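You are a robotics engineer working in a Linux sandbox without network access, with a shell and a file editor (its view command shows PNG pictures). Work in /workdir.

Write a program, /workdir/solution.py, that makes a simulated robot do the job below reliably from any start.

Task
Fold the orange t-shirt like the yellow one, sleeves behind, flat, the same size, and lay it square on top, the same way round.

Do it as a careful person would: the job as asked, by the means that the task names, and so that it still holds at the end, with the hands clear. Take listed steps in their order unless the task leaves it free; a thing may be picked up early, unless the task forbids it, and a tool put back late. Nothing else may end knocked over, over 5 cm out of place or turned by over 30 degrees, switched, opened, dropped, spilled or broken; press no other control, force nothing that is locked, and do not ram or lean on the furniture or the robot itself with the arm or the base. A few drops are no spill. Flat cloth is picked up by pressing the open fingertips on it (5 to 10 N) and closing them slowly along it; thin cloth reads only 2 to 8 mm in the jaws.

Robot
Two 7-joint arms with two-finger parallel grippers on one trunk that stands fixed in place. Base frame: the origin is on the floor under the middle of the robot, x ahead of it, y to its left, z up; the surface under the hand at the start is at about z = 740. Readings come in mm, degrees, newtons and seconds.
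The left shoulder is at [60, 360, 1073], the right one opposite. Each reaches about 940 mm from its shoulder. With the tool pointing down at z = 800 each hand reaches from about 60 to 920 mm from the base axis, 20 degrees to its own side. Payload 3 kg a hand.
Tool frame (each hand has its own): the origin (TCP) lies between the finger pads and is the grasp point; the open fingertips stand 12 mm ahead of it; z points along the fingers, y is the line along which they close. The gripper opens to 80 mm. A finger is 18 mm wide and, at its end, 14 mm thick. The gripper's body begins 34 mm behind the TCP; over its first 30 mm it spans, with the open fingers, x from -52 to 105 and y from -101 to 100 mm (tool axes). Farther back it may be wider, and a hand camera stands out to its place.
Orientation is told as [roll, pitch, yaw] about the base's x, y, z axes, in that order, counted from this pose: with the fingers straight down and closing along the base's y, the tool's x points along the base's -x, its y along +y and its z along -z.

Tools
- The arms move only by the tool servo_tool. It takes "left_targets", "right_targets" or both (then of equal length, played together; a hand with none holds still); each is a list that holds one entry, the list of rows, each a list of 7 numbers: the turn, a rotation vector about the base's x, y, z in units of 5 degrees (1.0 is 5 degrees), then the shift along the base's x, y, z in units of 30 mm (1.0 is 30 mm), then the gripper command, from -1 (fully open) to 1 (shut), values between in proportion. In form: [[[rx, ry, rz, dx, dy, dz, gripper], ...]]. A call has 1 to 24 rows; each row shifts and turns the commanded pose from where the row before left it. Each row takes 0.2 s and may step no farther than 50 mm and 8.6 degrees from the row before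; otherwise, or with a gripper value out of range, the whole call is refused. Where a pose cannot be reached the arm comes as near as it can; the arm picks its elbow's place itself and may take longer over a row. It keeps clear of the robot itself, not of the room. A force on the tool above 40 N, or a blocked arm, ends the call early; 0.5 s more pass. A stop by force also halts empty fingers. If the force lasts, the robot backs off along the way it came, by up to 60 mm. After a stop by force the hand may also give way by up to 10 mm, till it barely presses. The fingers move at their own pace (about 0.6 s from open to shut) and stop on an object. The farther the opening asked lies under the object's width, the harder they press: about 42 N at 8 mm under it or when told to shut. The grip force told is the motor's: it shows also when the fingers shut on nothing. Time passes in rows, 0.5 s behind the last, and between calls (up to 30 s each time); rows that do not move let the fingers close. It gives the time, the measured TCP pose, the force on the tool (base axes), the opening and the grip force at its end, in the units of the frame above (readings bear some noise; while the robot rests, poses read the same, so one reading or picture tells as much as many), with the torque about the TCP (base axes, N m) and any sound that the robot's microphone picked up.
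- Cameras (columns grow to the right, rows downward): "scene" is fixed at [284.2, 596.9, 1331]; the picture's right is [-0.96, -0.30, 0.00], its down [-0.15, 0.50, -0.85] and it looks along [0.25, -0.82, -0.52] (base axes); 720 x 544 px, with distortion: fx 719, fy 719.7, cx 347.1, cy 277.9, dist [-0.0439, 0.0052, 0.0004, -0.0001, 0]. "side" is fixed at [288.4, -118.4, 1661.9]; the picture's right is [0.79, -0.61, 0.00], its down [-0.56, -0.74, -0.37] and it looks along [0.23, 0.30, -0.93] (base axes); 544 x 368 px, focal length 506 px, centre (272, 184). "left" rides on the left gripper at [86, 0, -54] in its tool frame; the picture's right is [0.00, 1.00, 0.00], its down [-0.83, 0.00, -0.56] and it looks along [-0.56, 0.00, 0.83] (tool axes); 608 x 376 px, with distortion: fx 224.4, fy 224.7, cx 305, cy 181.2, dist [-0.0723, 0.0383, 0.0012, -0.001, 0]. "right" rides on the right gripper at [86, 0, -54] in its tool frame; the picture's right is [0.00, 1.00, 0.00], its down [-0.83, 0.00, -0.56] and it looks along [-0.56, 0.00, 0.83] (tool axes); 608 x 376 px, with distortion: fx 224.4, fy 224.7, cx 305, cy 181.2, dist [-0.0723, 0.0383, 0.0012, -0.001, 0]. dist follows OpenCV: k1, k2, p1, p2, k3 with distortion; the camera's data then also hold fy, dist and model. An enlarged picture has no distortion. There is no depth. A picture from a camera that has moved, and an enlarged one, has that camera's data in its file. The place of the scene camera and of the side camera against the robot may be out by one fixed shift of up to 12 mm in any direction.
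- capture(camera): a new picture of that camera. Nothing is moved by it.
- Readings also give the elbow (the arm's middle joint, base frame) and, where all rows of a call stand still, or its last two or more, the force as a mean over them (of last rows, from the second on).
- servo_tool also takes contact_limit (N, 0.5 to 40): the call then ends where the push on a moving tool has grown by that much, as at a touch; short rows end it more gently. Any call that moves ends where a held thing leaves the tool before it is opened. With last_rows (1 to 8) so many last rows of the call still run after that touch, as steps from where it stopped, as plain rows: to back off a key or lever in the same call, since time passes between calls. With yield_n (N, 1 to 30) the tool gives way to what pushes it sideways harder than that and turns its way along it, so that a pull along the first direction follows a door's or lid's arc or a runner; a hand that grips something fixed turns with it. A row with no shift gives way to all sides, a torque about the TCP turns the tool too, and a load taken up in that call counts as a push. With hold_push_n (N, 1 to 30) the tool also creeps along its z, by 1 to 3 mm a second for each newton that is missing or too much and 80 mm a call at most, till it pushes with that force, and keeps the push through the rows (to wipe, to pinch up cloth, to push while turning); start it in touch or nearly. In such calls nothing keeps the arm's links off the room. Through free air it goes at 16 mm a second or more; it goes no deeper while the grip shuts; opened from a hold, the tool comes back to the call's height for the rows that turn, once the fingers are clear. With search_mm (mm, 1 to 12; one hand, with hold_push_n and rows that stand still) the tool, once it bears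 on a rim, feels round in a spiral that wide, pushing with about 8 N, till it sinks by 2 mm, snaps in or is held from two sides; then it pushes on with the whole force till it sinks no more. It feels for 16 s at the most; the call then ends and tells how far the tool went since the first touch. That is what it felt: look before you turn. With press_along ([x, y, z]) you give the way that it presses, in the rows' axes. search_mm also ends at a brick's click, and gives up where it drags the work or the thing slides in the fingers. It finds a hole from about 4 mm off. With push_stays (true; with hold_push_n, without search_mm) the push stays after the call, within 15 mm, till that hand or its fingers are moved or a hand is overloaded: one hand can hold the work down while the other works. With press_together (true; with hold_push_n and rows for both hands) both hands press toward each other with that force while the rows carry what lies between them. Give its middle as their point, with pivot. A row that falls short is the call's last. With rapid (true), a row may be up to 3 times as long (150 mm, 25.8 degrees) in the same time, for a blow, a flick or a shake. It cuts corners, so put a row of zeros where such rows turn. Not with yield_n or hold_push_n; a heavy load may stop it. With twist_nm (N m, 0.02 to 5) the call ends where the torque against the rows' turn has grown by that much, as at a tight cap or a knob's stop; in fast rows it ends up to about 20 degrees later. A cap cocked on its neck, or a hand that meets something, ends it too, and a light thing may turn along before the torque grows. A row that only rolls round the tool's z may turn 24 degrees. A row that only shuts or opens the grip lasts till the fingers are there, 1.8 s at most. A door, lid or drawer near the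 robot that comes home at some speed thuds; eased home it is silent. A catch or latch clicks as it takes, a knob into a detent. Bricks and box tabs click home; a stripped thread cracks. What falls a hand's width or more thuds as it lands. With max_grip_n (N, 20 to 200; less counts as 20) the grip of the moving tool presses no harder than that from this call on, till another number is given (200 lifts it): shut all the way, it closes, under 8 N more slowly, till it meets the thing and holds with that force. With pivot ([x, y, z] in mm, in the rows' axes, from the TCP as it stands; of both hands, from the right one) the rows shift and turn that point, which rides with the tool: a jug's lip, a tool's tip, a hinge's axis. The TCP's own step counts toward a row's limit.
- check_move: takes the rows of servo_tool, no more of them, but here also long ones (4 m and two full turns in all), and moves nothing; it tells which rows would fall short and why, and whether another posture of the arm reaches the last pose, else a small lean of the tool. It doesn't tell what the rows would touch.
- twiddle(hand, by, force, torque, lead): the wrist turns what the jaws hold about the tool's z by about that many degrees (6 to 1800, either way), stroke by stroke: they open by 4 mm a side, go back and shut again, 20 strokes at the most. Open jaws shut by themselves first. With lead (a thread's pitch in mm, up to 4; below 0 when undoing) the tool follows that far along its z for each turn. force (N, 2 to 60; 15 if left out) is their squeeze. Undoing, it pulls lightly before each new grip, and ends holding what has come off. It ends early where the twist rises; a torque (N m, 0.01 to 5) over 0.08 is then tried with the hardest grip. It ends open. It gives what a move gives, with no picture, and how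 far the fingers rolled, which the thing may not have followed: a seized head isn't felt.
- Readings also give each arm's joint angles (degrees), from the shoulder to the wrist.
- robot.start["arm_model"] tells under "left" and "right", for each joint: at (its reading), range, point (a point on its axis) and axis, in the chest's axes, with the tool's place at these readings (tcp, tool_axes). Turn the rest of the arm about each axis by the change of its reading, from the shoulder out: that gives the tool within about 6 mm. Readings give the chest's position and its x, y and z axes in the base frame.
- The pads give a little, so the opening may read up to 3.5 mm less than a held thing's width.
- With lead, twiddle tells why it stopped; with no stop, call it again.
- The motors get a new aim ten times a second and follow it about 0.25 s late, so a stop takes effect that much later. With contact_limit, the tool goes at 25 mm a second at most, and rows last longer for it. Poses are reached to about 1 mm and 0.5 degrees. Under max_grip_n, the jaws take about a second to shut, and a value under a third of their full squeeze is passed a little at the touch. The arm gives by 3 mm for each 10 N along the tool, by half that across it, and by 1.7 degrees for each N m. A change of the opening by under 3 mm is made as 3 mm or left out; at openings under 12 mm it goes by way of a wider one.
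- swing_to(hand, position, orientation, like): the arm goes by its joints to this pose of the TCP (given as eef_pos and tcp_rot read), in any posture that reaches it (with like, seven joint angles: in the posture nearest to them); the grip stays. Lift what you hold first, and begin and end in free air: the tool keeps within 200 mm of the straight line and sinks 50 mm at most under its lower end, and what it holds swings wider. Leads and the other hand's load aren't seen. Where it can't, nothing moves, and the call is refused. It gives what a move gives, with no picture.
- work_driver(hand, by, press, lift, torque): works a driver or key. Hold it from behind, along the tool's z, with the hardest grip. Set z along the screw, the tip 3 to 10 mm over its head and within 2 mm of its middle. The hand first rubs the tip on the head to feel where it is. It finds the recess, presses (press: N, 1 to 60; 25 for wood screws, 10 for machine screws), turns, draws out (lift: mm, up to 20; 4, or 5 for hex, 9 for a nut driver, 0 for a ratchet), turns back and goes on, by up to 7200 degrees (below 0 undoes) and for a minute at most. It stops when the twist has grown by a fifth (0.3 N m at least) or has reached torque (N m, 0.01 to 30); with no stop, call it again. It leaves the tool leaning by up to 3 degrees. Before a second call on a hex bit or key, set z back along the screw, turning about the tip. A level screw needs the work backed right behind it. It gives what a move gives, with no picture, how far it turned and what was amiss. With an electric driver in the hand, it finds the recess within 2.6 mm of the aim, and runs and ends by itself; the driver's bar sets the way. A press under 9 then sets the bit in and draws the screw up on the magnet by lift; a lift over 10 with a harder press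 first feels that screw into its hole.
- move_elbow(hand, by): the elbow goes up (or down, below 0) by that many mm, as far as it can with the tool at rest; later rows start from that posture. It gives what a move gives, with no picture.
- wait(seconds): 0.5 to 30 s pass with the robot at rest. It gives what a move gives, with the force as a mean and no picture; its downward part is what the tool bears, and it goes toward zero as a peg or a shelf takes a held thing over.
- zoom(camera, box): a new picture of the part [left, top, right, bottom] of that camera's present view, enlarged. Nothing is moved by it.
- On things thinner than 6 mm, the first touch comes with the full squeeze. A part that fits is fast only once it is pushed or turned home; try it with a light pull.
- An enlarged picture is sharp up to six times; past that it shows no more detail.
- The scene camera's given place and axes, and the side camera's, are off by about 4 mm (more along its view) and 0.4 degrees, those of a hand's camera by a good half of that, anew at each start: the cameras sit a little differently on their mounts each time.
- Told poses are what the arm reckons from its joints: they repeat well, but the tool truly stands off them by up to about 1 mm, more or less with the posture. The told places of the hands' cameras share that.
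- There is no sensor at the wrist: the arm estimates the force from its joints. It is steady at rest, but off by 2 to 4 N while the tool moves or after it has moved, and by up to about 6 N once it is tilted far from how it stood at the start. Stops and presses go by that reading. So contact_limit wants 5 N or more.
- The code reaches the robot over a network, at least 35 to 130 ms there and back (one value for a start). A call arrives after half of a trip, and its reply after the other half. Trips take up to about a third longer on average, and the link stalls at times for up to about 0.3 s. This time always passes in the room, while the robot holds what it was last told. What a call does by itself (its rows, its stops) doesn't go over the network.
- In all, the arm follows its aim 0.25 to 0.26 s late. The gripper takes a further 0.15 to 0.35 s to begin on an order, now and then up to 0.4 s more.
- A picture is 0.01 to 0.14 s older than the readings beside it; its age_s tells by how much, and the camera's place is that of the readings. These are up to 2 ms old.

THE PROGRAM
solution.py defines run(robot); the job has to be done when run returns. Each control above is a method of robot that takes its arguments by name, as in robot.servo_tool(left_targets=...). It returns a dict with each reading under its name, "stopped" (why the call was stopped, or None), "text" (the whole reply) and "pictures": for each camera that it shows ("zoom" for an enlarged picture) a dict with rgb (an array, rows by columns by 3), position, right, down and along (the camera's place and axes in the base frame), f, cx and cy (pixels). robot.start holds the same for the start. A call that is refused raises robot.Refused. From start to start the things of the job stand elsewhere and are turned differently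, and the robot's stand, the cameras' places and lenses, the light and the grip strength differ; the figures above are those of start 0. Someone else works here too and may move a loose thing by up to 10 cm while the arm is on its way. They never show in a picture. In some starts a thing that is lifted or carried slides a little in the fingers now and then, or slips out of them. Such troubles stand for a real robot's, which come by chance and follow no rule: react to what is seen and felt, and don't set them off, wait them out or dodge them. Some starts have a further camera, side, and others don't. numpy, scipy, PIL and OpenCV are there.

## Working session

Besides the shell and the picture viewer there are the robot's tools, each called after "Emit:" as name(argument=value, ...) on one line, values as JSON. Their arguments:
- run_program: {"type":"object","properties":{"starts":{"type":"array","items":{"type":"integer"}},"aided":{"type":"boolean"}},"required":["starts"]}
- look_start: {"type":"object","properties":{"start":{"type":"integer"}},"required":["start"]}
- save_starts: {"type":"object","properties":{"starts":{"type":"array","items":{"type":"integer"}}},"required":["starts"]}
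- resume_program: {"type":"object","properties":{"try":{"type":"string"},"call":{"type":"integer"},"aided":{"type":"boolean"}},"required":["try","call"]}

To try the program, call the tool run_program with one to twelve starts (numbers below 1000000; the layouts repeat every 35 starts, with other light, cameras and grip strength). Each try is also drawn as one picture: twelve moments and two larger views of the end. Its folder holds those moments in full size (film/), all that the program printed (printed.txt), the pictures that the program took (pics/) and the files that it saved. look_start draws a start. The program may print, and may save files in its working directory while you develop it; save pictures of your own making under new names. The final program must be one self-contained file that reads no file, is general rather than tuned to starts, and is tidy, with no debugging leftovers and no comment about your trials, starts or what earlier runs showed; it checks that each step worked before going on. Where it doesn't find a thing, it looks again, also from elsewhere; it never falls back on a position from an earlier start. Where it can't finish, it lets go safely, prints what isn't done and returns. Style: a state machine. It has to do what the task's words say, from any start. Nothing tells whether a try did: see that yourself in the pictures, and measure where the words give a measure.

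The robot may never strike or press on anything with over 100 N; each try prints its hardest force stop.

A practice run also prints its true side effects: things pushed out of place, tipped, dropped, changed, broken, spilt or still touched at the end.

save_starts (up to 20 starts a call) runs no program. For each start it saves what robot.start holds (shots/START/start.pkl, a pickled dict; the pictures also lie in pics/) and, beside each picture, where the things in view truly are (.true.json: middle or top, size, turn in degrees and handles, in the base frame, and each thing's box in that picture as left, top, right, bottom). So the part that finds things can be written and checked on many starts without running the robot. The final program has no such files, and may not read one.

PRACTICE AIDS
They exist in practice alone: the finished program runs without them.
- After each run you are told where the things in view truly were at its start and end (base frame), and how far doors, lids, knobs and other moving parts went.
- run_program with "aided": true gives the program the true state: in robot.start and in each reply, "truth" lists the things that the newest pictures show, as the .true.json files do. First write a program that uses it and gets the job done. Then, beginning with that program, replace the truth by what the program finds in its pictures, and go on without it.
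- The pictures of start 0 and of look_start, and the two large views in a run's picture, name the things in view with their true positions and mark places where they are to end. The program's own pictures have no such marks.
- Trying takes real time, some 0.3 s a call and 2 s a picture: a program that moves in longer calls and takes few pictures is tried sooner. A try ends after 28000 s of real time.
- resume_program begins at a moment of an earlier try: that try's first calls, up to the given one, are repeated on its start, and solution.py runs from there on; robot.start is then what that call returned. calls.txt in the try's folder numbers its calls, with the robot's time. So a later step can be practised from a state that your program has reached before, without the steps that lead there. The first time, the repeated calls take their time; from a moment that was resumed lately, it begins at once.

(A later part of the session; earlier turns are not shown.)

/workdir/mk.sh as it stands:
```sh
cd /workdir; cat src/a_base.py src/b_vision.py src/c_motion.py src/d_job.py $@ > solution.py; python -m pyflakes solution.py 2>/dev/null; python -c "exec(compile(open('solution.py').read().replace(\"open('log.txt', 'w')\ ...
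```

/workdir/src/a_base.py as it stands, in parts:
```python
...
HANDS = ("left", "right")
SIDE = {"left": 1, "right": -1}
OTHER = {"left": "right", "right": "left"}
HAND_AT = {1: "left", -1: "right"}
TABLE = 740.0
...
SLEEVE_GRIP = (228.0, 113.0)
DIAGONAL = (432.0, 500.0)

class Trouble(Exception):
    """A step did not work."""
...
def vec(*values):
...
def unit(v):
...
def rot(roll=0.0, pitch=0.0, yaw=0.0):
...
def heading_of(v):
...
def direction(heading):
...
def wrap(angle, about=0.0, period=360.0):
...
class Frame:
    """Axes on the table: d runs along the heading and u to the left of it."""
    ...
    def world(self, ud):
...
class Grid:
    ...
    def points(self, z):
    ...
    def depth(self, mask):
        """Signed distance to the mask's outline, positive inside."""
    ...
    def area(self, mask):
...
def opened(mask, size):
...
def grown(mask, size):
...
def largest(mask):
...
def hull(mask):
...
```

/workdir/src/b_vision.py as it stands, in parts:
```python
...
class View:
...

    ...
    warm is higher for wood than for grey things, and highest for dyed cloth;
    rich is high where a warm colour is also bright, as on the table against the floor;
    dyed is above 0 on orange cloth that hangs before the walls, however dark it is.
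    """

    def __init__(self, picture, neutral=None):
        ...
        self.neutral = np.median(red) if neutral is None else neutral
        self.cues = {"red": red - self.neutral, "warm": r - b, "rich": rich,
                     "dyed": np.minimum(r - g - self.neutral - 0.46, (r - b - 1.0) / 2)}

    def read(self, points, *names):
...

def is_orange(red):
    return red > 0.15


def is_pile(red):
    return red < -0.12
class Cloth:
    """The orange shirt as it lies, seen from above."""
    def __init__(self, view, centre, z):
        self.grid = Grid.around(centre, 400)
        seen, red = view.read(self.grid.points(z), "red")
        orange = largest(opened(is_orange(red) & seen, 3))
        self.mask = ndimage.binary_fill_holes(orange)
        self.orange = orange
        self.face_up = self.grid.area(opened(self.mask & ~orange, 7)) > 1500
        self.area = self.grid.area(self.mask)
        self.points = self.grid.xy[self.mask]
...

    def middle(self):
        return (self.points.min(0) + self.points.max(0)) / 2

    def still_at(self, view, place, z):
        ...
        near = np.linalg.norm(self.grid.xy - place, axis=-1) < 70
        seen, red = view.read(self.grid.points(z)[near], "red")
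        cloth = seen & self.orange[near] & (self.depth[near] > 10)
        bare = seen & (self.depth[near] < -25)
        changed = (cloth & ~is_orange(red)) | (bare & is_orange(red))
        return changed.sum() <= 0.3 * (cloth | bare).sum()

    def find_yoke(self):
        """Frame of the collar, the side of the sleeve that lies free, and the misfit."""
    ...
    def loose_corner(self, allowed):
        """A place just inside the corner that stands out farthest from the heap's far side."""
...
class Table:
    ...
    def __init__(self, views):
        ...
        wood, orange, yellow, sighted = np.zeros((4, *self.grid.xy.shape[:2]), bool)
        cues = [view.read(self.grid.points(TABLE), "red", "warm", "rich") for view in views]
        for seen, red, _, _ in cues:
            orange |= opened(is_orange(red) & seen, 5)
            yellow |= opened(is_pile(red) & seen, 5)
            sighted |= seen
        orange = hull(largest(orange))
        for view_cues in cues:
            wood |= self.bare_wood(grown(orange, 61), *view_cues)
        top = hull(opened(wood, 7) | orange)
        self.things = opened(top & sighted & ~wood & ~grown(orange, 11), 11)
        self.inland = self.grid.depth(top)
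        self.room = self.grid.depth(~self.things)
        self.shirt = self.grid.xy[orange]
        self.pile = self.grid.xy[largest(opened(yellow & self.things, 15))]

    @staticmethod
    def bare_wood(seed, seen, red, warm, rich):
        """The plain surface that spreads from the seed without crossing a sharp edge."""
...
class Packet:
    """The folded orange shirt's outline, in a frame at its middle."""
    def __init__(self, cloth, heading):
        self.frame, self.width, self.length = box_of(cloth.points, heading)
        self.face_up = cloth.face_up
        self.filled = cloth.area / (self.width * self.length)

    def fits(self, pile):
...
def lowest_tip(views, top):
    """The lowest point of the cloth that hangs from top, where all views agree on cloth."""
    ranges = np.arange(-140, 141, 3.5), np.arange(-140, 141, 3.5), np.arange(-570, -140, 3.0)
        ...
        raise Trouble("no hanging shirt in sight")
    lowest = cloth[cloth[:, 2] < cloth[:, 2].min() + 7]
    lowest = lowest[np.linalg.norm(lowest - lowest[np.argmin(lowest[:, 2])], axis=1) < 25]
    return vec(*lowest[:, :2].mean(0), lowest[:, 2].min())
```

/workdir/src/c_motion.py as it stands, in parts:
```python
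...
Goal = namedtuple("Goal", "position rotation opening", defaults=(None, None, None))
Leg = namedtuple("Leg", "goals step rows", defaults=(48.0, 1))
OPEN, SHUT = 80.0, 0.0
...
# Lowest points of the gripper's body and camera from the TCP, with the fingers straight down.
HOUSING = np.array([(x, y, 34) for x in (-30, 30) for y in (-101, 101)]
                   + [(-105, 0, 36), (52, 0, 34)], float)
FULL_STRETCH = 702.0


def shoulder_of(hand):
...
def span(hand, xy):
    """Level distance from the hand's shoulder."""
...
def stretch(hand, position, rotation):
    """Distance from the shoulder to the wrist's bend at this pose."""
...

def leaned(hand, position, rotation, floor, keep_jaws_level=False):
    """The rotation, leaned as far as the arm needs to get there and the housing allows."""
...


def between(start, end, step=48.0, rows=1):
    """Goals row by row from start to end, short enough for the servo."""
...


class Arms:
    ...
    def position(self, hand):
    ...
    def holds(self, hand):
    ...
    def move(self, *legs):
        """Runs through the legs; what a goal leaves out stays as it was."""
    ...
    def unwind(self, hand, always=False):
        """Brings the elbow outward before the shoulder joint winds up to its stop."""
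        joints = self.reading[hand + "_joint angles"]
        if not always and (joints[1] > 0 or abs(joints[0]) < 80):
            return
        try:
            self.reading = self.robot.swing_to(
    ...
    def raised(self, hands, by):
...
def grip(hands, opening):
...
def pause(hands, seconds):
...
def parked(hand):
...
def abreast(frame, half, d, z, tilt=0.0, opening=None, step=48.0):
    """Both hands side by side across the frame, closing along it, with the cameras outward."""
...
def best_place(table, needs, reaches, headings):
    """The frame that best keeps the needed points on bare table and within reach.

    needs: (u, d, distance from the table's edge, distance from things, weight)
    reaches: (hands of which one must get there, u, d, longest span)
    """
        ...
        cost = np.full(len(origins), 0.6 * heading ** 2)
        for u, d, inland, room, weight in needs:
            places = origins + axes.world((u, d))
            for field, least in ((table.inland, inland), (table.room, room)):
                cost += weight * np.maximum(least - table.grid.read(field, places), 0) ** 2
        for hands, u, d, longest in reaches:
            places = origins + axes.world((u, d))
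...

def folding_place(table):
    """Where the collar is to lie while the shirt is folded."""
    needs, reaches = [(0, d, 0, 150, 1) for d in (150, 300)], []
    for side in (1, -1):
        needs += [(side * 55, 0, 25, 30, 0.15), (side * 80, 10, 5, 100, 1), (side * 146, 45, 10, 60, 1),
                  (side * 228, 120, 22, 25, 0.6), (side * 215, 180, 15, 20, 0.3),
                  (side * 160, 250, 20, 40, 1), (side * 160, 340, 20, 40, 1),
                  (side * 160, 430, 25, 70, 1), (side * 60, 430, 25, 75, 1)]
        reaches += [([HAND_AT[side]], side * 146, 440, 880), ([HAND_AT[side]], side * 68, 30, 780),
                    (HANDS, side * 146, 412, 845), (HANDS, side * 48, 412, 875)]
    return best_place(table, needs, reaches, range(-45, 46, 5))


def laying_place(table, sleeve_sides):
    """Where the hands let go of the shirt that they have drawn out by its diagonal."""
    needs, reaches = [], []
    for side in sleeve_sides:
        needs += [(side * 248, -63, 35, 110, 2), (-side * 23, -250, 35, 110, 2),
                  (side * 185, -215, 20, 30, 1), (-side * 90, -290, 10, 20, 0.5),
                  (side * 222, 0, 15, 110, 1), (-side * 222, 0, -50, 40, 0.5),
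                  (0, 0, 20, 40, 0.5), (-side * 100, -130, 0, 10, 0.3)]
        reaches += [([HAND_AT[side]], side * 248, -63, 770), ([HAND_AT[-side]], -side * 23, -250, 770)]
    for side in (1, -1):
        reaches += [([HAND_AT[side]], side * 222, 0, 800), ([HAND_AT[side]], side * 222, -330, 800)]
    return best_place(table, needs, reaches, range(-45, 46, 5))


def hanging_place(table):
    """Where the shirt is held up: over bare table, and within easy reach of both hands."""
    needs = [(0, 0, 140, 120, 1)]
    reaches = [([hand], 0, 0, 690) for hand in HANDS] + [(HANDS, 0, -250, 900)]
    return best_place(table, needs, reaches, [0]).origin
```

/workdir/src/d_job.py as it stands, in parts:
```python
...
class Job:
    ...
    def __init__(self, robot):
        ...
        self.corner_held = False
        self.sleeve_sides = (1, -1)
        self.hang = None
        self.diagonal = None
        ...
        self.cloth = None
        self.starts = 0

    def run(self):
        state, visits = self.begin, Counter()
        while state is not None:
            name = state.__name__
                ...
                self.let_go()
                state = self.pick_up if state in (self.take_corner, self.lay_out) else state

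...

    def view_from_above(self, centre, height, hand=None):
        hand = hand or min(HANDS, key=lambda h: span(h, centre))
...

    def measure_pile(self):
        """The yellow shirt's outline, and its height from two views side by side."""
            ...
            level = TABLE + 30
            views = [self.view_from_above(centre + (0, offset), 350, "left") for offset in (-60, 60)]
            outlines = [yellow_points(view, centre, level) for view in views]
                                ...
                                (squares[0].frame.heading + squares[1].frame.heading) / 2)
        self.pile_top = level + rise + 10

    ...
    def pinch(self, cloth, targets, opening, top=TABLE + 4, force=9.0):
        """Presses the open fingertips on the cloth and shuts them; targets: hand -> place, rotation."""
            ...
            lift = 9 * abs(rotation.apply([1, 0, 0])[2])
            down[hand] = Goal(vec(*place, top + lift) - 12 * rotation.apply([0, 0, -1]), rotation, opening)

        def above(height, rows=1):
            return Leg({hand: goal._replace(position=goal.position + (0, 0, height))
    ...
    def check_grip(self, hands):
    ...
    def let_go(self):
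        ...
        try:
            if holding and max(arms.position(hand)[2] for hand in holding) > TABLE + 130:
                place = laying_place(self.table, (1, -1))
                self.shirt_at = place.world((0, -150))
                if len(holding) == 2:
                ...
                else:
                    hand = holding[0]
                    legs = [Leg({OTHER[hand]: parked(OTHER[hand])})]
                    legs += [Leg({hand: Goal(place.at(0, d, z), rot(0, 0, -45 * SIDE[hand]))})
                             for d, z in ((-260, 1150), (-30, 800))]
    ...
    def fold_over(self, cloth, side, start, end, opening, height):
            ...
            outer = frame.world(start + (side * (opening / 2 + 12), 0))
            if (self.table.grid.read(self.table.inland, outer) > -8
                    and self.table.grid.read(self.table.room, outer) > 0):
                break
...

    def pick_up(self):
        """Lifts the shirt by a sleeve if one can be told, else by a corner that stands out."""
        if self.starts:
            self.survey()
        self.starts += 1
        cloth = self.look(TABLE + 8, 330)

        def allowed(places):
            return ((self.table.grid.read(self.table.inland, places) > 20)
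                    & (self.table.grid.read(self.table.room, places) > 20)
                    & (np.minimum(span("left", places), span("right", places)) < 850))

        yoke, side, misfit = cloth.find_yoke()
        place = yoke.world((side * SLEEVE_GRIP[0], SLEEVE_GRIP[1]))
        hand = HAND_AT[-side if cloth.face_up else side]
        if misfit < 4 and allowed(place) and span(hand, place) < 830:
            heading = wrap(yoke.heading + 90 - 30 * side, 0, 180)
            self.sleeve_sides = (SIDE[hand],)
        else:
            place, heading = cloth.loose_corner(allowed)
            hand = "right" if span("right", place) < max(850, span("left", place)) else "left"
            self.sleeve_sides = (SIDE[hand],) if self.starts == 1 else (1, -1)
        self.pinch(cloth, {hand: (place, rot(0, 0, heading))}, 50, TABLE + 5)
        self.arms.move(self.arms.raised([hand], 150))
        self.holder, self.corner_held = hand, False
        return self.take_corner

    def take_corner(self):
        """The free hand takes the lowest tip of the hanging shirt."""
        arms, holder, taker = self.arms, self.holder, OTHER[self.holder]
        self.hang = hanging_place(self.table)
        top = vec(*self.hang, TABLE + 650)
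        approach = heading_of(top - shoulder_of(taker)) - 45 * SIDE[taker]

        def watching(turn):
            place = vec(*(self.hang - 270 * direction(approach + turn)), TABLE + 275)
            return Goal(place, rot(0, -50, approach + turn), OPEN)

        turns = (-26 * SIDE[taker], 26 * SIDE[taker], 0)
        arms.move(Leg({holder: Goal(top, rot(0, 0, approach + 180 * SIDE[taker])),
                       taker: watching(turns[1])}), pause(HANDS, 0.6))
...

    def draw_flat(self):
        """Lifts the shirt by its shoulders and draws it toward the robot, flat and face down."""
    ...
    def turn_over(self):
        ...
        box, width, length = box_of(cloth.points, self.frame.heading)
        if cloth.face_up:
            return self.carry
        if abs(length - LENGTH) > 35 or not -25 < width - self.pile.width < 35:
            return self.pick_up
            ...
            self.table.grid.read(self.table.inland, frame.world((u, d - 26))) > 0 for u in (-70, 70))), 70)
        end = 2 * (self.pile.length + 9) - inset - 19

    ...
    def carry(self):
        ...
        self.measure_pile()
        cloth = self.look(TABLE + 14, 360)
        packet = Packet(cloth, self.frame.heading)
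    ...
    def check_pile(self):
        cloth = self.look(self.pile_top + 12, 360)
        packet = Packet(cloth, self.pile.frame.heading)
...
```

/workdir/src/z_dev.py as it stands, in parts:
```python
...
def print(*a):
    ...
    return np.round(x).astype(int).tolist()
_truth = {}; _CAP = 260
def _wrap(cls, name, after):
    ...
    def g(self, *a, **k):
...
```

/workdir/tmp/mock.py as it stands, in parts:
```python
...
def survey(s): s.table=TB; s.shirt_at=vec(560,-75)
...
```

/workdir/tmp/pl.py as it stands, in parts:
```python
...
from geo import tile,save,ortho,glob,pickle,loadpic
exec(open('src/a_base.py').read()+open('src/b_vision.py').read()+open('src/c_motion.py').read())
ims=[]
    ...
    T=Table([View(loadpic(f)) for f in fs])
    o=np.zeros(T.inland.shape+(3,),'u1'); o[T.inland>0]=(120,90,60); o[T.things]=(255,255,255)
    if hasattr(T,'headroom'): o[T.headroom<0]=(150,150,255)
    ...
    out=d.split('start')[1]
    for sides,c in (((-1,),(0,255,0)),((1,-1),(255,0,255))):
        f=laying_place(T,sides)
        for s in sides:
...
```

```bash
cd /workdir && cp -r src src_016 && python - <<'E'
import re
def sub(f,a,b,n=1):
    s=open(f).read(); assert s.count(a)>=1,(f,a); assert n==0 or s.count(a)==n,(f,a,s.count(a)); open(f,'w').write(s.replace(a,b))
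A,B,C,D='src/a_base.py','src/b_vision.py','src/c_motion.py','src/d_job.py'
sub(A,'DIAGONAL = (432.0, 500.0)','DIAGONAL = (425.0, 525.0)')
# ---- vision
sub(B,'''    rich is high where a warm colour is also bright, as on the table against the floor;
    dyed is above 0 on orange cloth that hangs before the walls, however dark it is.
''','''    rich is high where a warm colour is also bright, as on the table against the floor;
    orange is above 0 on the shirt as it lies on the table;
    dyed is above 0 on the shirt as it hangs before the walls, however dark it is.
''')
sub(B,'''        self.cues = {"red": red - self.neutral, "warm": r - b, "rich": rich,
                     "dyed": np.minimum(r - g - self.neutral - 0.46, (r - b - 1.0) / 2)}
''','''        red -= self.neutral
        self.cues = {"red": red, "warm": r - b, "rich": rich,
                     "orange": np.minimum.reduce([red - 0.15, (r - b - 0.7) / 2, r - 3.4]),
                     "dyed": np.minimum(r - g - self.neutral - 0.46, (r - b - 1.0) / 2)}
''')
sub(B,'''def is_orange(red):
    return red > 0.15


''','')
sub(B,'''        seen, red = view.read(self.grid.points(z), "red")
        orange = largest(opened(is_orange(red) & seen, 3))
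        self.mask = ndimage.binary_fill_holes(orange)
        self.orange = orange
        self.face_up = self.grid.area(opened(self.mask & ~orange, 7)) > 1500
''','''        seen, orange = view.read(self.grid.points(z), "orange")
        self.orange = largest(opened(seen & (orange > 0), 3))
        self.mask = ndimage.binary_fill_holes(self.orange)
        self.face_up = self.shows_print(self.mask)
''')
sub(B,'''    def middle(self):''','''    def shows_print(self, within):
        return self.grid.area(opened(within & ~self.orange, 11)) > 1200

    def middle(self):''')
sub(B,'''        seen, red = view.read(self.grid.points(z)[near], "red")''','''        seen, orange = view.read(self.grid.points(z)[near], "orange")''')
sub(B,'''(cloth & ~is_orange(red)) | (bare & is_orange(red))''','''(cloth & (orange <= 0)) | (bare & (orange > 0))''')
sub(B,'''        cues = [view.read(self.grid.points(TABLE), "red", "warm", "rich") for view in views]
        for seen, red, _, _ in cues:
            orange |= opened(is_orange(red) & seen, 5)
            yellow |= opened(is_pile(red) & seen, 5)
            sighted |= seen
        orange = hull(largest(orange))
        for view_cues in cues:
            wood |= self.bare_wood(grown(orange, 61), *view_cues)
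        top = hull(opened(wood, 7) | orange)
        self.things = opened(top & sighted & ~wood & ~grown(orange, 11), 11)
        self.inland = self.grid.depth(top)
        self.room = self.grid.depth(~self.things)
        self.shirt = self.grid.xy[orange]
        self.pile = self.grid.xy[largest(opened(yellow & self.things, 15))]
''','''        points = self.grid.points(TABLE)
        for view in views:
            seen, red, cue = view.read(points, "red", "orange")
            orange |= opened(seen & (cue > 0), 5)
            yellow |= opened(seen & is_pile(red), 5)
            sighted |= seen
        orange = hull(largest(orange))
        for view in views:
            wood |= self.bare_wood(grown(orange, 61), *view.read(points, "red", "warm", "rich"))
        top = hull(opened(wood, 7) | orange)
        # Narrow patches that are not wood are the arms' shadows.
        things = top & sighted & ~wood & ~grown(orange, 11)
        pile = largest(opened(yellow & things, 15))
        tall = opened(things, 11) & grown(opened(things & ~grown(pile, 15), 27), 21)
        self.inland = self.grid.depth(top)
        self.room = self.grid.depth(~(tall | pile))
        self.headroom = self.grid.depth(~tall)
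        self.shirt, self.pile = self.grid.xy[orange], self.grid.xy[pile]

    def read(self, field, xy):
        return self.grid.read(getattr(self, field), np.asarray(xy, float)[..., :2])
''')
sub(B,'''        self.face_up = cloth.face_up
        self.filled = cloth.area / (self.width * self.length)
''','''        outline = hull(cloth.mask)
        self.face_up = cloth.shows_print(outline)
        self.filled = cloth.grid.area(outline) / (self.width * self.length)
''')
sub(B,'''    """The lowest point of the cloth that hangs from top, where all views agree on cloth."""''',
'''    """The lowest tip of the cloth that hangs from top, where all views agree on cloth.

    Of two tips that hang about as low, the one nearer the plumb line is the hem corner.
    """''')
sub(B,'''    lowest = cloth[cloth[:, 2] < cloth[:, 2].min() + 7]
    lowest = lowest[np.linalg.norm(lowest - lowest[np.argmin(lowest[:, 2])], axis=1) < 25]
    return vec(*lowest[:, :2].mean(0), lowest[:, 2].min())''','''    aside = np.linalg.norm(cloth[:, :2] - top[:2], axis=1)
    tip = cloth[np.argmin(cloth[:, 2] + 0.25 * aside)]
    near = cloth[np.linalg.norm(cloth - tip, axis=1) < 25]
    bottom = near[:, 2].min()
    return vec(*near[near[:, 2] < bottom + 7, :2].mean(0), bottom)''')
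# ---- motion
sub(C,'''HOUSING = np.array([(x, y, 34) for x in (-30, 30) for y in (-101, 101)]
                   + [(-105, 0, 36), (52, 0, 34)], float)
FULL_STRETCH = 702.0
''','''HOUSING = np.array([(x, y, 34) for x in (-30, 30) for y in (-101, -50, 50, 101)]
                   + [(-105, -15, 36), (-105, 15, 36), (52, 0, 34)], float)
CAMERA = vec(-86, 0, 54)
STRETCH = (225.0, 702.0)
''')
s=open(C).read()
a=s.index('def leaned('); b=s.index('def between(')
s=s[:a]+'''def overreach(hand, position, rotation):
    """By how much the pose is too far for the arm (above 0) or too near (below 0)."""
    distance = stretch(hand, position, rotation)
    return distance - np.clip(distance, *STRETCH)


def leaned(hand, position, rotation, floor, keep_jaws_level=False):
    """The rotation, leaned as far as the arm needs to get there and the housing allows."""
    excess = overreach(hand, position, rotation)
    if excess == 0:
        return rotation
    axis = np.sign(excess) * unit(np.cross(rotation.apply([0, 0, -1]), position - shoulder_of(hand)))
    if keep_jaws_level:
        closing = rotation.apply([0, 1, 0])
        axis = closing * np.sign(closing @ axis)
    options = [rotation]
    for angle in range(2, 62, 2):
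        option = Rotation.from_rotvec(axis * angle, degrees=True) * rotation
        if position[2] + option.apply(HOUSING)[:, 2].min() < floor + 5:
            break
        options.append(option)
    return min(options, key=lambda option: abs(overreach(hand, position, option)))


def overlooking(hand, centre, radius, z):
    """The steepest pose in reach from which the hand's camera sees a level disc."""
    bearing = heading_of(vec(*centre) - shoulder_of(hand)[:2])
    for pitch in range(18, -25, -3):
        near, far = np.tan(np.radians(vec(-4, 45) - pitch))
        height = 2 * radius / (far - near)
        for yaw in (0, bearing / 2, bearing):
            rotation = rot(0, pitch, yaw)
            eye = vec(*(centre - height * (near + far) / 2 * direction(yaw)), z + height)
            goal = Goal(eye - rotation.apply(CAMERA), rotation, OPEN)
            if overreach(hand, goal.position, rotation) == 0:
                return goal
    return goal


def watching(hand, hang):
    """Three poses round the hanging shirt from which the hand's camera sees its lower half."""
    bearing = heading_of(hang - shoulder_of(hand)[:2])
    poses = [(heading, Goal(vec(*(hang - 270 * direction(heading)), TABLE + 275),
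                            rot(0, -50, heading), OPEN))
             for heading in bearing - SIDE[hand] * np.arange(18, 100, 2)]
    poses = [pose for pose in poses if overreach(hand, *pose[1][:2]) == 0][:27] or poses[:27]
    return [poses[0], poses[-1], poses[len(poses) // 2]]


'''+s[b:]
open(C,'w').write(s)
sub(C,'''        if not always and (joints[1] > 0 or abs(joints[0]) < 80):
            return
''','''        wound = joints[2] < -25 or (joints[1] < 0 and abs(joints[0]) > 80)
        if not (wound or always):
            return
''')
sub(C,'''    needs: (u, d, distance from the table's edge, distance from things, weight)
''','''    needs: (u, d, distance from the table's edge, from things, from tall things, weight)
''')
sub(C,'''        for u, d, inland, room, weight in needs:
            places = origins + axes.world((u, d))
            for field, least in ((table.inland, inland), (table.room, room)):
                cost += weight * np.maximum(least - table.grid.read(field, places), 0) ** 2
''','''        for u, d, *distances, weight in needs:
            places = origins + axes.world((u, d))
            for field, least in zip(("inland", "room", "headroom"), distances):
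                cost += weight * np.maximum(least - table.read(field, places), 0) ** 2
''')
s=open(C).read()
a=s.index('def folding_place(')
s=s[:a]+'''def folding_place(table):
    """Where the collar is to lie while the shirt is folded."""
    needs, reaches = [(0, d, 0, 150, 0, 1) for d in (150, 300)], []
    for side in (1, -1):
        needs += [(side * u, *rest) for u, *rest in (
            (55, 0, 25, 30, 0, 0.15), (80, 10, 5, 100, 0, 1), (146, 45, 10, 60, 0, 1),
            (228, 120, 22, 25, 120, 0.6), (215, 180, 15, 20, 0, 0.3), (160, 250, 20, 40, 0, 1),
            (160, 340, 20, 40, 0, 1), (160, 430, 25, 70, 80, 1), (60, 430, 25, 75, 80, 1))]
        reaches += [([HAND_AT[side]], side * 146, 440, 880), ([HAND_AT[side]], side * 68, 30, 780),
                    (HANDS, side * 146, 412, 845), (HANDS, side * 48, 412, 875)]
    return best_place(table, needs, reaches, range(-45, 46, 5))


def laying_place(table, sleeve_side):
    """Where the hands let go of the shirt that they have drawn out by its diagonal.

    If it is known which hand holds the sleeve, the shoulders are left easy to take.
    """
    needs, reaches = [(0, 0, 20, 40, 0, 0.5)], []
    for side in (1, -1):
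        needs += [(side * 222, 0, -50 if side == -sleeve_side else 15, 0, 130, 2)]
        reaches += [([HAND_AT[side]], side * 222, d, 800) for d in (0, -330)]
    for side in [sleeve_side] if sleeve_side else [1, -1]:
        needs += [(side * 248, -63, 15, 0, 0, 0.5), (side * 185, -215, 20, 0, 0, 1),
                  (-side * 90, -290, 15, 20, 0, 1), (-side * 100, -130, 0, 10, 0, 0.3)]
    if sleeve_side:
        side = sleeve_side
        needs += [(side * 248, -63, 35, 110, 0, 2), (-side * 23, -250, 35, 110, 0, 2),
                  (side * 185, -215, 0, 30, 0, 1), (side * 222, 0, 0, 110, 0, 1),
                  (-side * 222, 0, -50, 40, 0, 0.5)]
        reaches += [([HAND_AT[side]], side * 248, -63, 770), ([HAND_AT[-side]], -side * 23, -250, 770)]
    return best_place(table, needs, reaches, range(-45, 46, 5))


def hanging_place(table):
    """Where the shirt is held up: over bare table, and within easy reach of both hands."""
    needs = [(0, 0, 170, 120, 0, 1)]
    reaches = [([hand], 0, 0, 690) for hand in HANDS] + [(HANDS, 0, -280, 900)]
    return best_place(table, needs, reaches, [0]).origin
'''
open(C,'w').write(s)
E
sed -i 's/o\[T.things\]=(255,255,255)/o[T.room<0]=(255,255,255)/; s/for sides,c in (((-1,),(0,255,0)),((1,-1),(255,0,255))):/for sd,sides,c in ((-1,(-1,),(0,255,0)),(0,(1,-1),(255,0,255))):/; s/laying_place(T,sides)/laying_place(T,sd)/' tmp/pl.py && python tmp/pl.py 016
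```

```text
420 lay[700.  40.] 0.0 lay[720.  10.] 0.0 fold [330. -20.] 5.0 hang [550.   0.]
422 lay[ 720. -160.] 0.0 lay[720.  50.] -5.0 fold [ 380. -280.] 10.0 hang [ 540. -150.]
425 lay[620. 170.] 0.0 lay[630. 100.] -5.0 fold [240.  70.] 5.0 hang [550.  20.]
428 lay[600.  90.] 0.0 lay[600.  70.] 0.0 fold [250.  70.] 0.0 hang [550.   0.]
429 lay[630.  90.] 0.0 lay[660.  50.] -5.0 fold [240.  30.] 0.0 hang [550.   0.]
433 lay[600.  30.] 0.0 lay[600.  10.] 0.0 fold [240.   0.] 0.0 hang [550.   0.]
434 lay[670.  90.] 0.0 lay[680.  70.] 0.0 fold [380. 120.] -5.0 hang [550.   0.]
440 lay[750.  70.] -10.0 lay[780.  50.] -5.0 fold [460.  60.] -5.0 hang [630.   0.]
443 lay[660.  40.] 20.0 lay[680. -60.] -15.0 fold [400.  70.] -25.0 hang [550. -10.]
446 lay[790.  10.] -15.0 lay[830. -10.] 5.0 fold [480.   0.] 0.0 hang [660.   0.]
447 lay[630.  40.] 0.0 lay[630.  20.] 0.0 fold [340.  10.] 0.0 hang [550.   0.]
448 lay[800.  20.] -10.0 lay[830.  10.] -5.0 fold [480.   0.] 0.0 hang [660.   0.]
```

View /workdir/tmp/a.png

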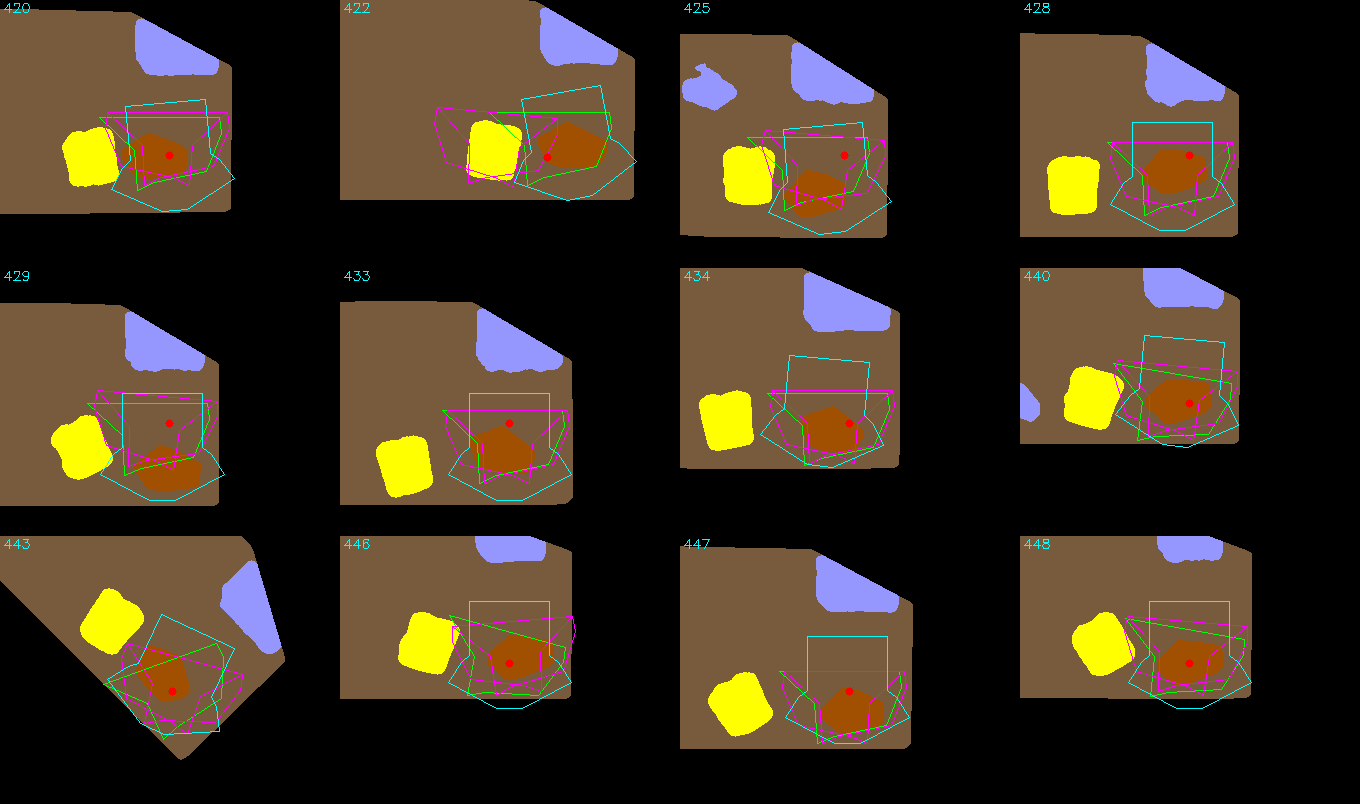

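```bash
cd /workdir && cat > tmp/ed.py <<'E'
def sub(f,a,b,n=1):
    s=open(f).read(); assert s.count(a)>=1,(f,a); assert n==0 or s.count(a)==n,(f,a,s.count(a)); open(f,'w').write(s.replace(a,b))
def cut(f,a,b,new):
    s=open(f).read(); i=s.index(a); j=s.index(b,i+1) if b else len(s); open(f,'w').write(s[:i]+new+s[j:])
A,B,C,D,Z='src/a_base.py','src/b_vision.py','src/c_motion.py','src/d_job.py','src/z_dev.py'
E
python - <<'E'
exec(open('tmp/ed.py').read())
sub(C,"needs, reaches = [(0, 0, 20, 40, 0, 0.5)], []","needs, reaches = [(0, 0, 20, 40, 0, 0.5), (0, -130, 0, 120, 0, 1)], []")
sub(D,'''        self.sleeve_sides = (1, -1)
        self.hang = None''','''        self.sleeve_side = 0
        self.hang = None''')
sub(D,'''        self.starts = 0
''','''        self.untouched = True
''')
sub(D,'''if state in (self.take_corner, self.lay_out) else state''','''if state in in_the_air else state''')
sub(D,'''        state, visits = self.begin, Counter()
''','''        in_the_air = (self.take_corner, self.change_hands, self.lay_out)
        state, visits = self.begin, Counter()
''')
cut(D,'    def view_from_above(','    def measure_pile(','''    def view_from_above(self, centre, radius, z, hand=None):
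        hand = hand or min(HANDS, key=lambda h: span(h, centre))
        self.arms.move(Leg({hand: overlooking(hand, centre, radius, z), OTHER[hand]: parked(OTHER[hand])}))
        for each in HANDS:
            self.arms.unwind(each)
        return self.arms.view(hand)

    def look(self, radius=280, z=TABLE + 6):
        """The whole shirt from above; where it is not, the table is searched again."""
        for attempt in range(4):
            view = self.view_from_above(self.shirt_at, radius + 25 * attempt, z)
            cloth = Cloth(view, self.shirt_at, z)
            if cloth.area < 12000:
                self.survey()
                continue
            self.shirt_at = cloth.middle()
            if cloth.whole:
                return cloth
        raise Trouble("the shirt is not in sight")

''')
sub(D,'''self.view_from_above(centre + (0, offset), 350, "left") for offset in (-60, 60)]''','''self.view_from_above(centre + (0, offset), 200, level, "left") for offset in (-60, 60)]''')
sub(D,"level + rise + 10","level + rise + 14")
sub(D,'''        def above(height, rows=1):''','''            corners = down[hand].position + rotation.apply(HOUSING)
            if self.table.read("headroom", corners).min() < 12:
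                raise Trouble("there is no room for the hand")

        def above(height, rows=1):''')
sub(D,'''rotation, opening)

            corners''','''rotation, opening)
            corners''')
sub(D,'''            if holding and max(arms.position(hand)[2] for hand in holding) > TABLE + 130:
                place = laying_place(self.table, (1, -1))
''','''            if holding and max(arms.position(hand)[2] for hand in holding) > TABLE + 130:
                place = laying_place(self.table, 0)
''')
sub(D,'''                    hand = holding[0]
''','''                    hand = holding[0]
                    arms.unwind(hand)
''')
sub(D,'''self.table.grid.read(self.table.inland, ''','''self.table.read("inland", ''',0)
sub(D,'''self.table.grid.read(self.table.room, ''','''self.table.read("room", ''',0)
cut(D,'    def pick_up(self):','    def draw_flat(self):','''    def pick_up(self):
        """Lifts the shirt by a sleeve if one can be told, else by a corner that stands out."""
        if not self.untouched:
            self.survey()
        cloth = self.look(210 if self.untouched else 280, TABLE + 8)

        def allowed(places):
            return ((self.table.read("inland", places) > 20) & (self.table.read("room", places) > 20)
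                    & (self.table.read("headroom", places) > 70)
                    & (np.minimum(span("left", places), span("right", places)) < 850))

        yoke, side, misfit = cloth.find_yoke()
        place = yoke.world((side * SLEEVE_GRIP[0], SLEEVE_GRIP[1]))
        hand = HAND_AT[-side if cloth.face_up else side]
        known = misfit < 4 and allowed(place) and span(hand, place) < 830
        if known:
            heading = yoke.heading + 90 - 30 * side
        else:
            place, heading = cloth.loose_corner(allowed)
            hand = "right" if span("right", place) < max(850, span("left", place)) else "left"
        turns = [rot(0, 0, wrap(heading + turn, 0, 180)) for turn in (0, 20, -20, 45, -45, 90)]
        rotation = max(turns, key=lambda turn: min(25, self.table.read(
            "headroom", place + turn.apply(HOUSING)[:, :2]).min()))
        self.pinch(cloth, {hand: (place, rotation)}, 50, TABLE + 5)
        self.holder, self.corner_held = hand, known or self.untouched
        self.sleeve_side = SIDE[hand] if self.corner_held else 0
        self.untouched = False
        self.arms.move(self.arms.raised([hand], 150))
        return self.take_corner

    def take_corner(self):
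        """The free hand takes the lowest tip of the hanging shirt."""
        arms, holder, taker = self.arms, self.holder, OTHER[self.holder]
        self.hang = hanging_place(self.table)
        poses = watching(taker, self.hang)
        approach = poses[-1][0]
        arms.move(Leg({holder: Goal(vec(*self.hang, TABLE + 650), rot(0, 0, approach + 180 * SIDE[taker])),
                       taker: poses[0][1]}), pause(HANDS, 1.6))
        for _ in range(3):
            views = []
            for _, pose in poses:
                arms.move(Leg({taker: pose}))
                views.append(arms.view(taker))
            self.check_grip([holder])
            tip = lowest_tip(views, arms.position(holder))
            self.diagonal = arms.position(holder)[2] - tip[2]
            rotation = rot(0, -70, approach)
            ahead, place = rotation.apply([0, 0, -1]), tip + (0, 0, 16)
            arms.move(Leg({taker: Goal(place - 110 * ahead, rotation)}),
                      Leg({taker: Goal(place + 5 * ahead)}, 30), grip([taker], SHUT))
            if arms.holds(taker):
                across = self.corner_held and DIAGONAL[0] < self.diagonal < DIAGONAL[1]
                return self.lay_out if across else self.change_hands
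            arms.move(grip([taker], OPEN), Leg({taker: Goal(place - 130 * ahead)}))
        raise Trouble("the hanging tip was missed")

    def change_hands(self):
        """Leaves the shirt to the hand that took its lowest tip, which is surely a corner."""
        arms, holder = self.arms, self.holder
        half = np.clip(self.diagonal / 2 - 40, 90, 200)
        arms.move(abreast(Frame(self.hang, 0), half, 0, TABLE + 420))
        self.check_grip(HANDS)
        outward = arms.aim[holder].position + (0, 120 * SIDE[holder], 40)
        arms.move(grip([holder], OPEN), Leg({holder: Goal(outward)}))
        self.holder, self.corner_held, self.sleeve_side = OTHER[holder], True, 0
        return self.take_corner

    def lay_out(self):
        """Draws the shirt out by its diagonal and lays it down with the shoulders free."""
        arms = self.arms
        half = (self.diagonal - 15) / 2
        place = laying_place(self.table, self.sleeve_side)
        end = abreast(place, half - 2, 0, TABLE + 30)
        for hand, goal in end.goals.items():
            if self.table.read("room", goal.position) < 130:
                end.goals[hand] = goal._replace(position=vec(*goal.position[:2], self.pile_top + 28))
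        arms.move(abreast(place, half - 32, -260, TABLE + 390), abreast(place, half, -340, TABLE + 330))
        self.check_grip(HANDS)
        arms.move(end, grip(HANDS, 36))
        arms.move(arms.raised(HANDS, 90))
        self.shirt_at = place.world((0, -130))
        return self.draw_flat

''')
sub(D,"self.look(TABLE + 14, 360)","self.look(200, TABLE + 14)")
sub(D,"self.look(self.pile_top + 12, 360)","self.look(200, self.pile_top + 12)")
sub(D,"2 * (self.pile.length + 9)","2 * (self.pile.length + 5)")
sub(D,'''        if cloth.face_up:
            return self.carry
''','''        if Packet(cloth, self.frame.heading).face_up:
            return self.carry
''')
sub(Z,"_CAP = 260","_CAP = 300")
E
sh mk.sh src/z_dev.py; cat > tmp/ov.py <<'E'
exec(open('src/a_base.py').read()+open('src/b_vision.py').read()+open('src/c_motion.py').read())
for c in ((450,0),(600,50),(700,20),(780,0),(720,-250),(400,-200),(735,380),(600,-150)):
  for r,z in ((280,746),(200,770)):
    h=min(HANDS,key=lambda h:span(h,c)); g=overlooking(h,c,r,z); print(c,r,h[0],g.position.round(),g.rotation.as_euler('xyz',degrees=True).round()[1:],round(stretch(h,*g[:2])),end=' | ')
  print()
for c in ((550,0),(540,-150),(660,0)):
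  for h in HANDS: print(c,h,[round(p[0]) for p in watching(h,vec(*c))])
E
python tmp/ov.py; python tmp/mock.py 2>&1 | tail -5
```

```text
(450, 0) 280 l [ 483.    0. 1281.] [18.  0.] 672 | (450, 0) 200 l [ 492.    0. 1130.] [18.  0.] 595 | 
(600, 50) 280 l [ 564.   50. 1273.] [12.  0.] 685 | (600, 50) 200 l [ 642.   50. 1130.] [18.  0.] 690 | 
(700, 20) 280 l [ 600.   20. 1251.] [6. 0.] 691 | (700, 20) 200 l [ 673.   20. 1121.] [9. 0.] 695 | 
(780, 0) 280 l [ 623.    0. 1215.] [0. 0.] 677 | (780, 0) 200 l [ 718.   31. 1103.] [  3. -27.] 702 | 
(720, -250) 280 r [ 652. -250. 1264.] [9. 0.] 683 | (720, -250) 200 r [ 715. -250. 1127.] [12.  0.] 679 | 
(400, -200) 280 r [ 433. -200. 1281.] [18.  0.] 574 | (400, -200) 200 r [ 442. -200. 1130.] [18.  0.] 479 | 
(735, 380) 280 l [ 667.  380. 1264.] [9. 0.] 687 | (735, 380) 200 l [ 730.  380. 1127.] [12.  0.] 685 | 
(600, -150) 280 r [ 598. -150. 1279.] [15.  0.] 691 | (600, -150) 200 r [ 642. -150. 1130.] [18.  0.] 657 | 
(550, 0) left [-64, -116, -90]
(550, 0) right [64, 116, 90]
(540, -150) left [-65, -117, -91]
(540, -150) right [60, 112, 86]
(660, 0) left [-49, -101, -75]
(660, 0) right [49, 101, 75]
  File "/workdir/tmp/mock.py", line 36, in <module>
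    print(lowest_tip(hp,vec(520,-120,1389)))
          ~~~~~~~~~~^^^^^^^^^^^^^^^^^^^^^^^
  File "<string>", line 383, in lowest_tip
Trouble: no hanging shirt in sight
```

```bash
cd /workdir && sed -n 1,40p tmp/mock.py; cat tmp/h4.py
```

```text
import sys,os,pickle,glob; sys.path.insert(0,'/workdir/tmp')
from geo import loadpic
src=''.join(open(f'/workdir/src/{n}.py').read() for n in ('a_base','b_vision','c_motion','d_job'))
exec(src)
class Fake:
    class Refused(Exception): pass
    def __init__(s):
        s.p={'left':vec(573,216,1075),'right':vec(596,-248,1000)}; s.R={h:rot() for h in HANDS}; s.w={h:80 for h in HANDS}; s.t=0; s.start=s.rd()
    def rd(s):
        o={'t':s.t,'stopped':None,'text':''}
        for h in HANDS: o.update({h+'_eef_pos':s.p[h].tolist(),h+'_tcp_rot':s.R[h].as_euler('xyz',degrees=True).tolist(),h+'_width':max(s.w[h],4),h+'_ft_force':[0,0,9 if s.p[h][2]<830 else 0],h+'_joint angles':[0,10,0,100,0,60,0]})
        return o
    def servo_tool(s,**k):
        for h in HANDS:
            for r in k.get(h+'_targets',[[]])[0]:
                assert np.linalg.norm(r[3:6])*30<=50 and np.linalg.norm(r[:3])*5<=8.6 and -1<=r[6]<=1,r
                s.p[h]=s.p[h]+vec(*r[3:6])*30; s.R[h]=Rotation.from_rotvec(vec(*r[:3])*5,degrees=True)*s.R[h]; s.w[h]=40*(1-r[6])
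                if stretch(h,s.p[h],s.R[h])>712: print('   far',h,s.p[h].round(),round(stretch(h,s.p[h],s.R[h])))
        s.t+=.5+.2*max(len(v[0]) for n,v in k.items() if 'targets' in n); return s.rd()
    def swing_to(s,**k): return s.rd()
    def wait(s,**k): return s.rd()
    def capture(s,camera): return {'pictures':{camera:S['heap']}}
S=pickle.load(open('/workdir/runs/015_start2/survey.pkl','rb'))
L={t:p[-1] for r in ('011_start249','014_start249') for t,p,_ in pickle.load(open(f'/workdir/runs/{r}/looks.pkl','rb'))}
seq=[S['heap']]+[L[k] for k in ('D','F1','side1','side2','packet','placed','placed','placed')]
TB=Table([View(p) for p in pickle.load(open('/workdir/runs/015_start14/survey.pkl','rb'))['s']]); TB.inland+=160
def survey(s): s.table=TB; s.shirt_at=vec(560,-75)
def look(s,z=746,height=440):
    s.view_from_above(s.shirt_at,height); p=seq.pop(0); return Cloth(View(p),p['position'],z)
def mp(s):
    s.pile=Square(yellow_points(View(S['pile']),(566,64),775)); s.pile.frame=Frame((559,317),8); s.pile_top=782
Job.survey,Job.look,Job.measure_pile=survey,look,mp
Cloth.still_at=lambda *a:True
Job.pile_in_place=lambda *a:True
hp=[View(loadpic(f)) for f in sorted(glob.glob('/workdir/runs/011_start249/pics/*left.png'))[1:3]]
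print(lowest_tip(hp,vec(520,-120,1389)))
lowest_tip=lambda v,top:top+(30,10,-460)
folding_place=lambda t:Frame((400,-75),0)
r=Fake(); run(r); print(r.t)
import sys; sys.path.insert(0,'/workdir/tmp')
from geo import tile,save,glob,loadpic,pickle,project
exec(''.join(open(f'src/{n}.py').read() for n in ('a_base','b_vision')))
ims=[]
for s in (420,422,425,428,429,433,434,440,446,447,448):
    fs=sorted(glob.glob(f'runs/016_start{s}/pics/*t.png'))
    ps=[loadpic(f) for f in fs if '000_' not in f]; n0={h:View([p for p,f in zip(ps,[f for f in fs if '000_' not in f]) if h in f][0]).neutral for h in HANDS}
    hv=[(p,'left' if 'left' in f else 'right') for p,f in zip(ps,[f for f in fs if '000_' not in f]) if -.3<p['along'][2]<0.1]
    tips=[l for l in open(f'runs/016_start{s}/log.txt') if ' tip [' in l]
    for k in range(min(3,len(hv)//3,len(tips))):
        vs=[View(p,n0[h]) for p,h in hv[3*k:3*k+3]]; p=vs[2].picture; top=vec(*(np.array(p['position'][:2])+unit(p['along'][:2])*367),1390)
        try: t=lowest_tip(vs,top)
        except Trouble: print('none'); continue
        tr=np.array(eval(re.findall(r'\[[^\]]*\]',tips[k])[1])); print(s,k,np.round(t-tr).astype(int),end='; ')
        v=vs[0 if k else 2]; im=v.picture['rgb'].copy(); cv2.drawContours(im,cv2.findContours(np.uint8(v.cues['dyed']>0),cv2.RETR_LIST,cv2.CHAIN_APPROX_NONE)[0],-1,(0,255,255))
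        for q,c in ((t,(0,0,255)),(tr,(0,255,0))): u,w=project(v.picture,q); cv2.circle(im,(int(u),int(w)),3,c,-1)
        im=im[::-1,::-1][70:270,220:388].copy(); cv2.putText(im,f'{s} {k}',(3,12),0,.45,(255,255,255)); ims.append(im)
save('tmp/a.png',tile(ims,11))
```

```bash
cd /workdir && sed -i '/^hp=/d; /^print(lowest_tip/d; s/def look(s,z=746,height=440):/def look(s,radius=280,z=746):/; s/s.view_from_above(s.shirt_at,height)/s.view_from_above(s.shirt_at,radius,z)/' tmp/mock.py && python tmp/mock.py 2>&1 | tail -14; python tmp/h4.py
```

```text
state: begin
state: pick_up
state: take_corner
state: lay_out
state: draw_flat
state: check_flat
state: fold_sides
state: turn_over
state: carry
state: check_pile
packet: [-2. -6.] 3.9 195 205
The orange t-shirt lies folded on the pile.
114.80000000000005
420 0 [-1  2  0]; 420 1 [-20  74  12]; 420 2 [ -8 -50 -59]; 422 0 [-1  5  7]; 422 1 [46 78 -6]; 422 2 [-10  -3  -3]; 425 0 [-3 -8  7]; 425 1 [ 2  4 -1]; 425 2 [-24 -34 -11]; 428 0 [0 0 5]; 428 1 [56 43 -9]; 428 2 [-28 -98  60]; 429 0 [-6  8  2]; 429 1 [-57  29  -4]; 429 2 [-59  19  -5]; 433 0 [  3 -14  13]; 433 1 [-2 10  2]; 433 2 [-5 -2  5]; 434 0 [-1 -8  1]; 434 1 [ 0 22  1]; 434 2 [1 1 3]; 440 0 [ 1 -5  2]; 440 1 [74 45  7]; 440 2 [12 14  2]; 446 0 [-4 -1  7]; 446 1 [-20  88   4]; 446 2 [ 7 -4  6]; 447 0 [ 1 -3  1]; 448 0 [ 0 -6 10]; 448 1 [-24  29  -3]; 448 2 [-4 -4  8]; 
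```

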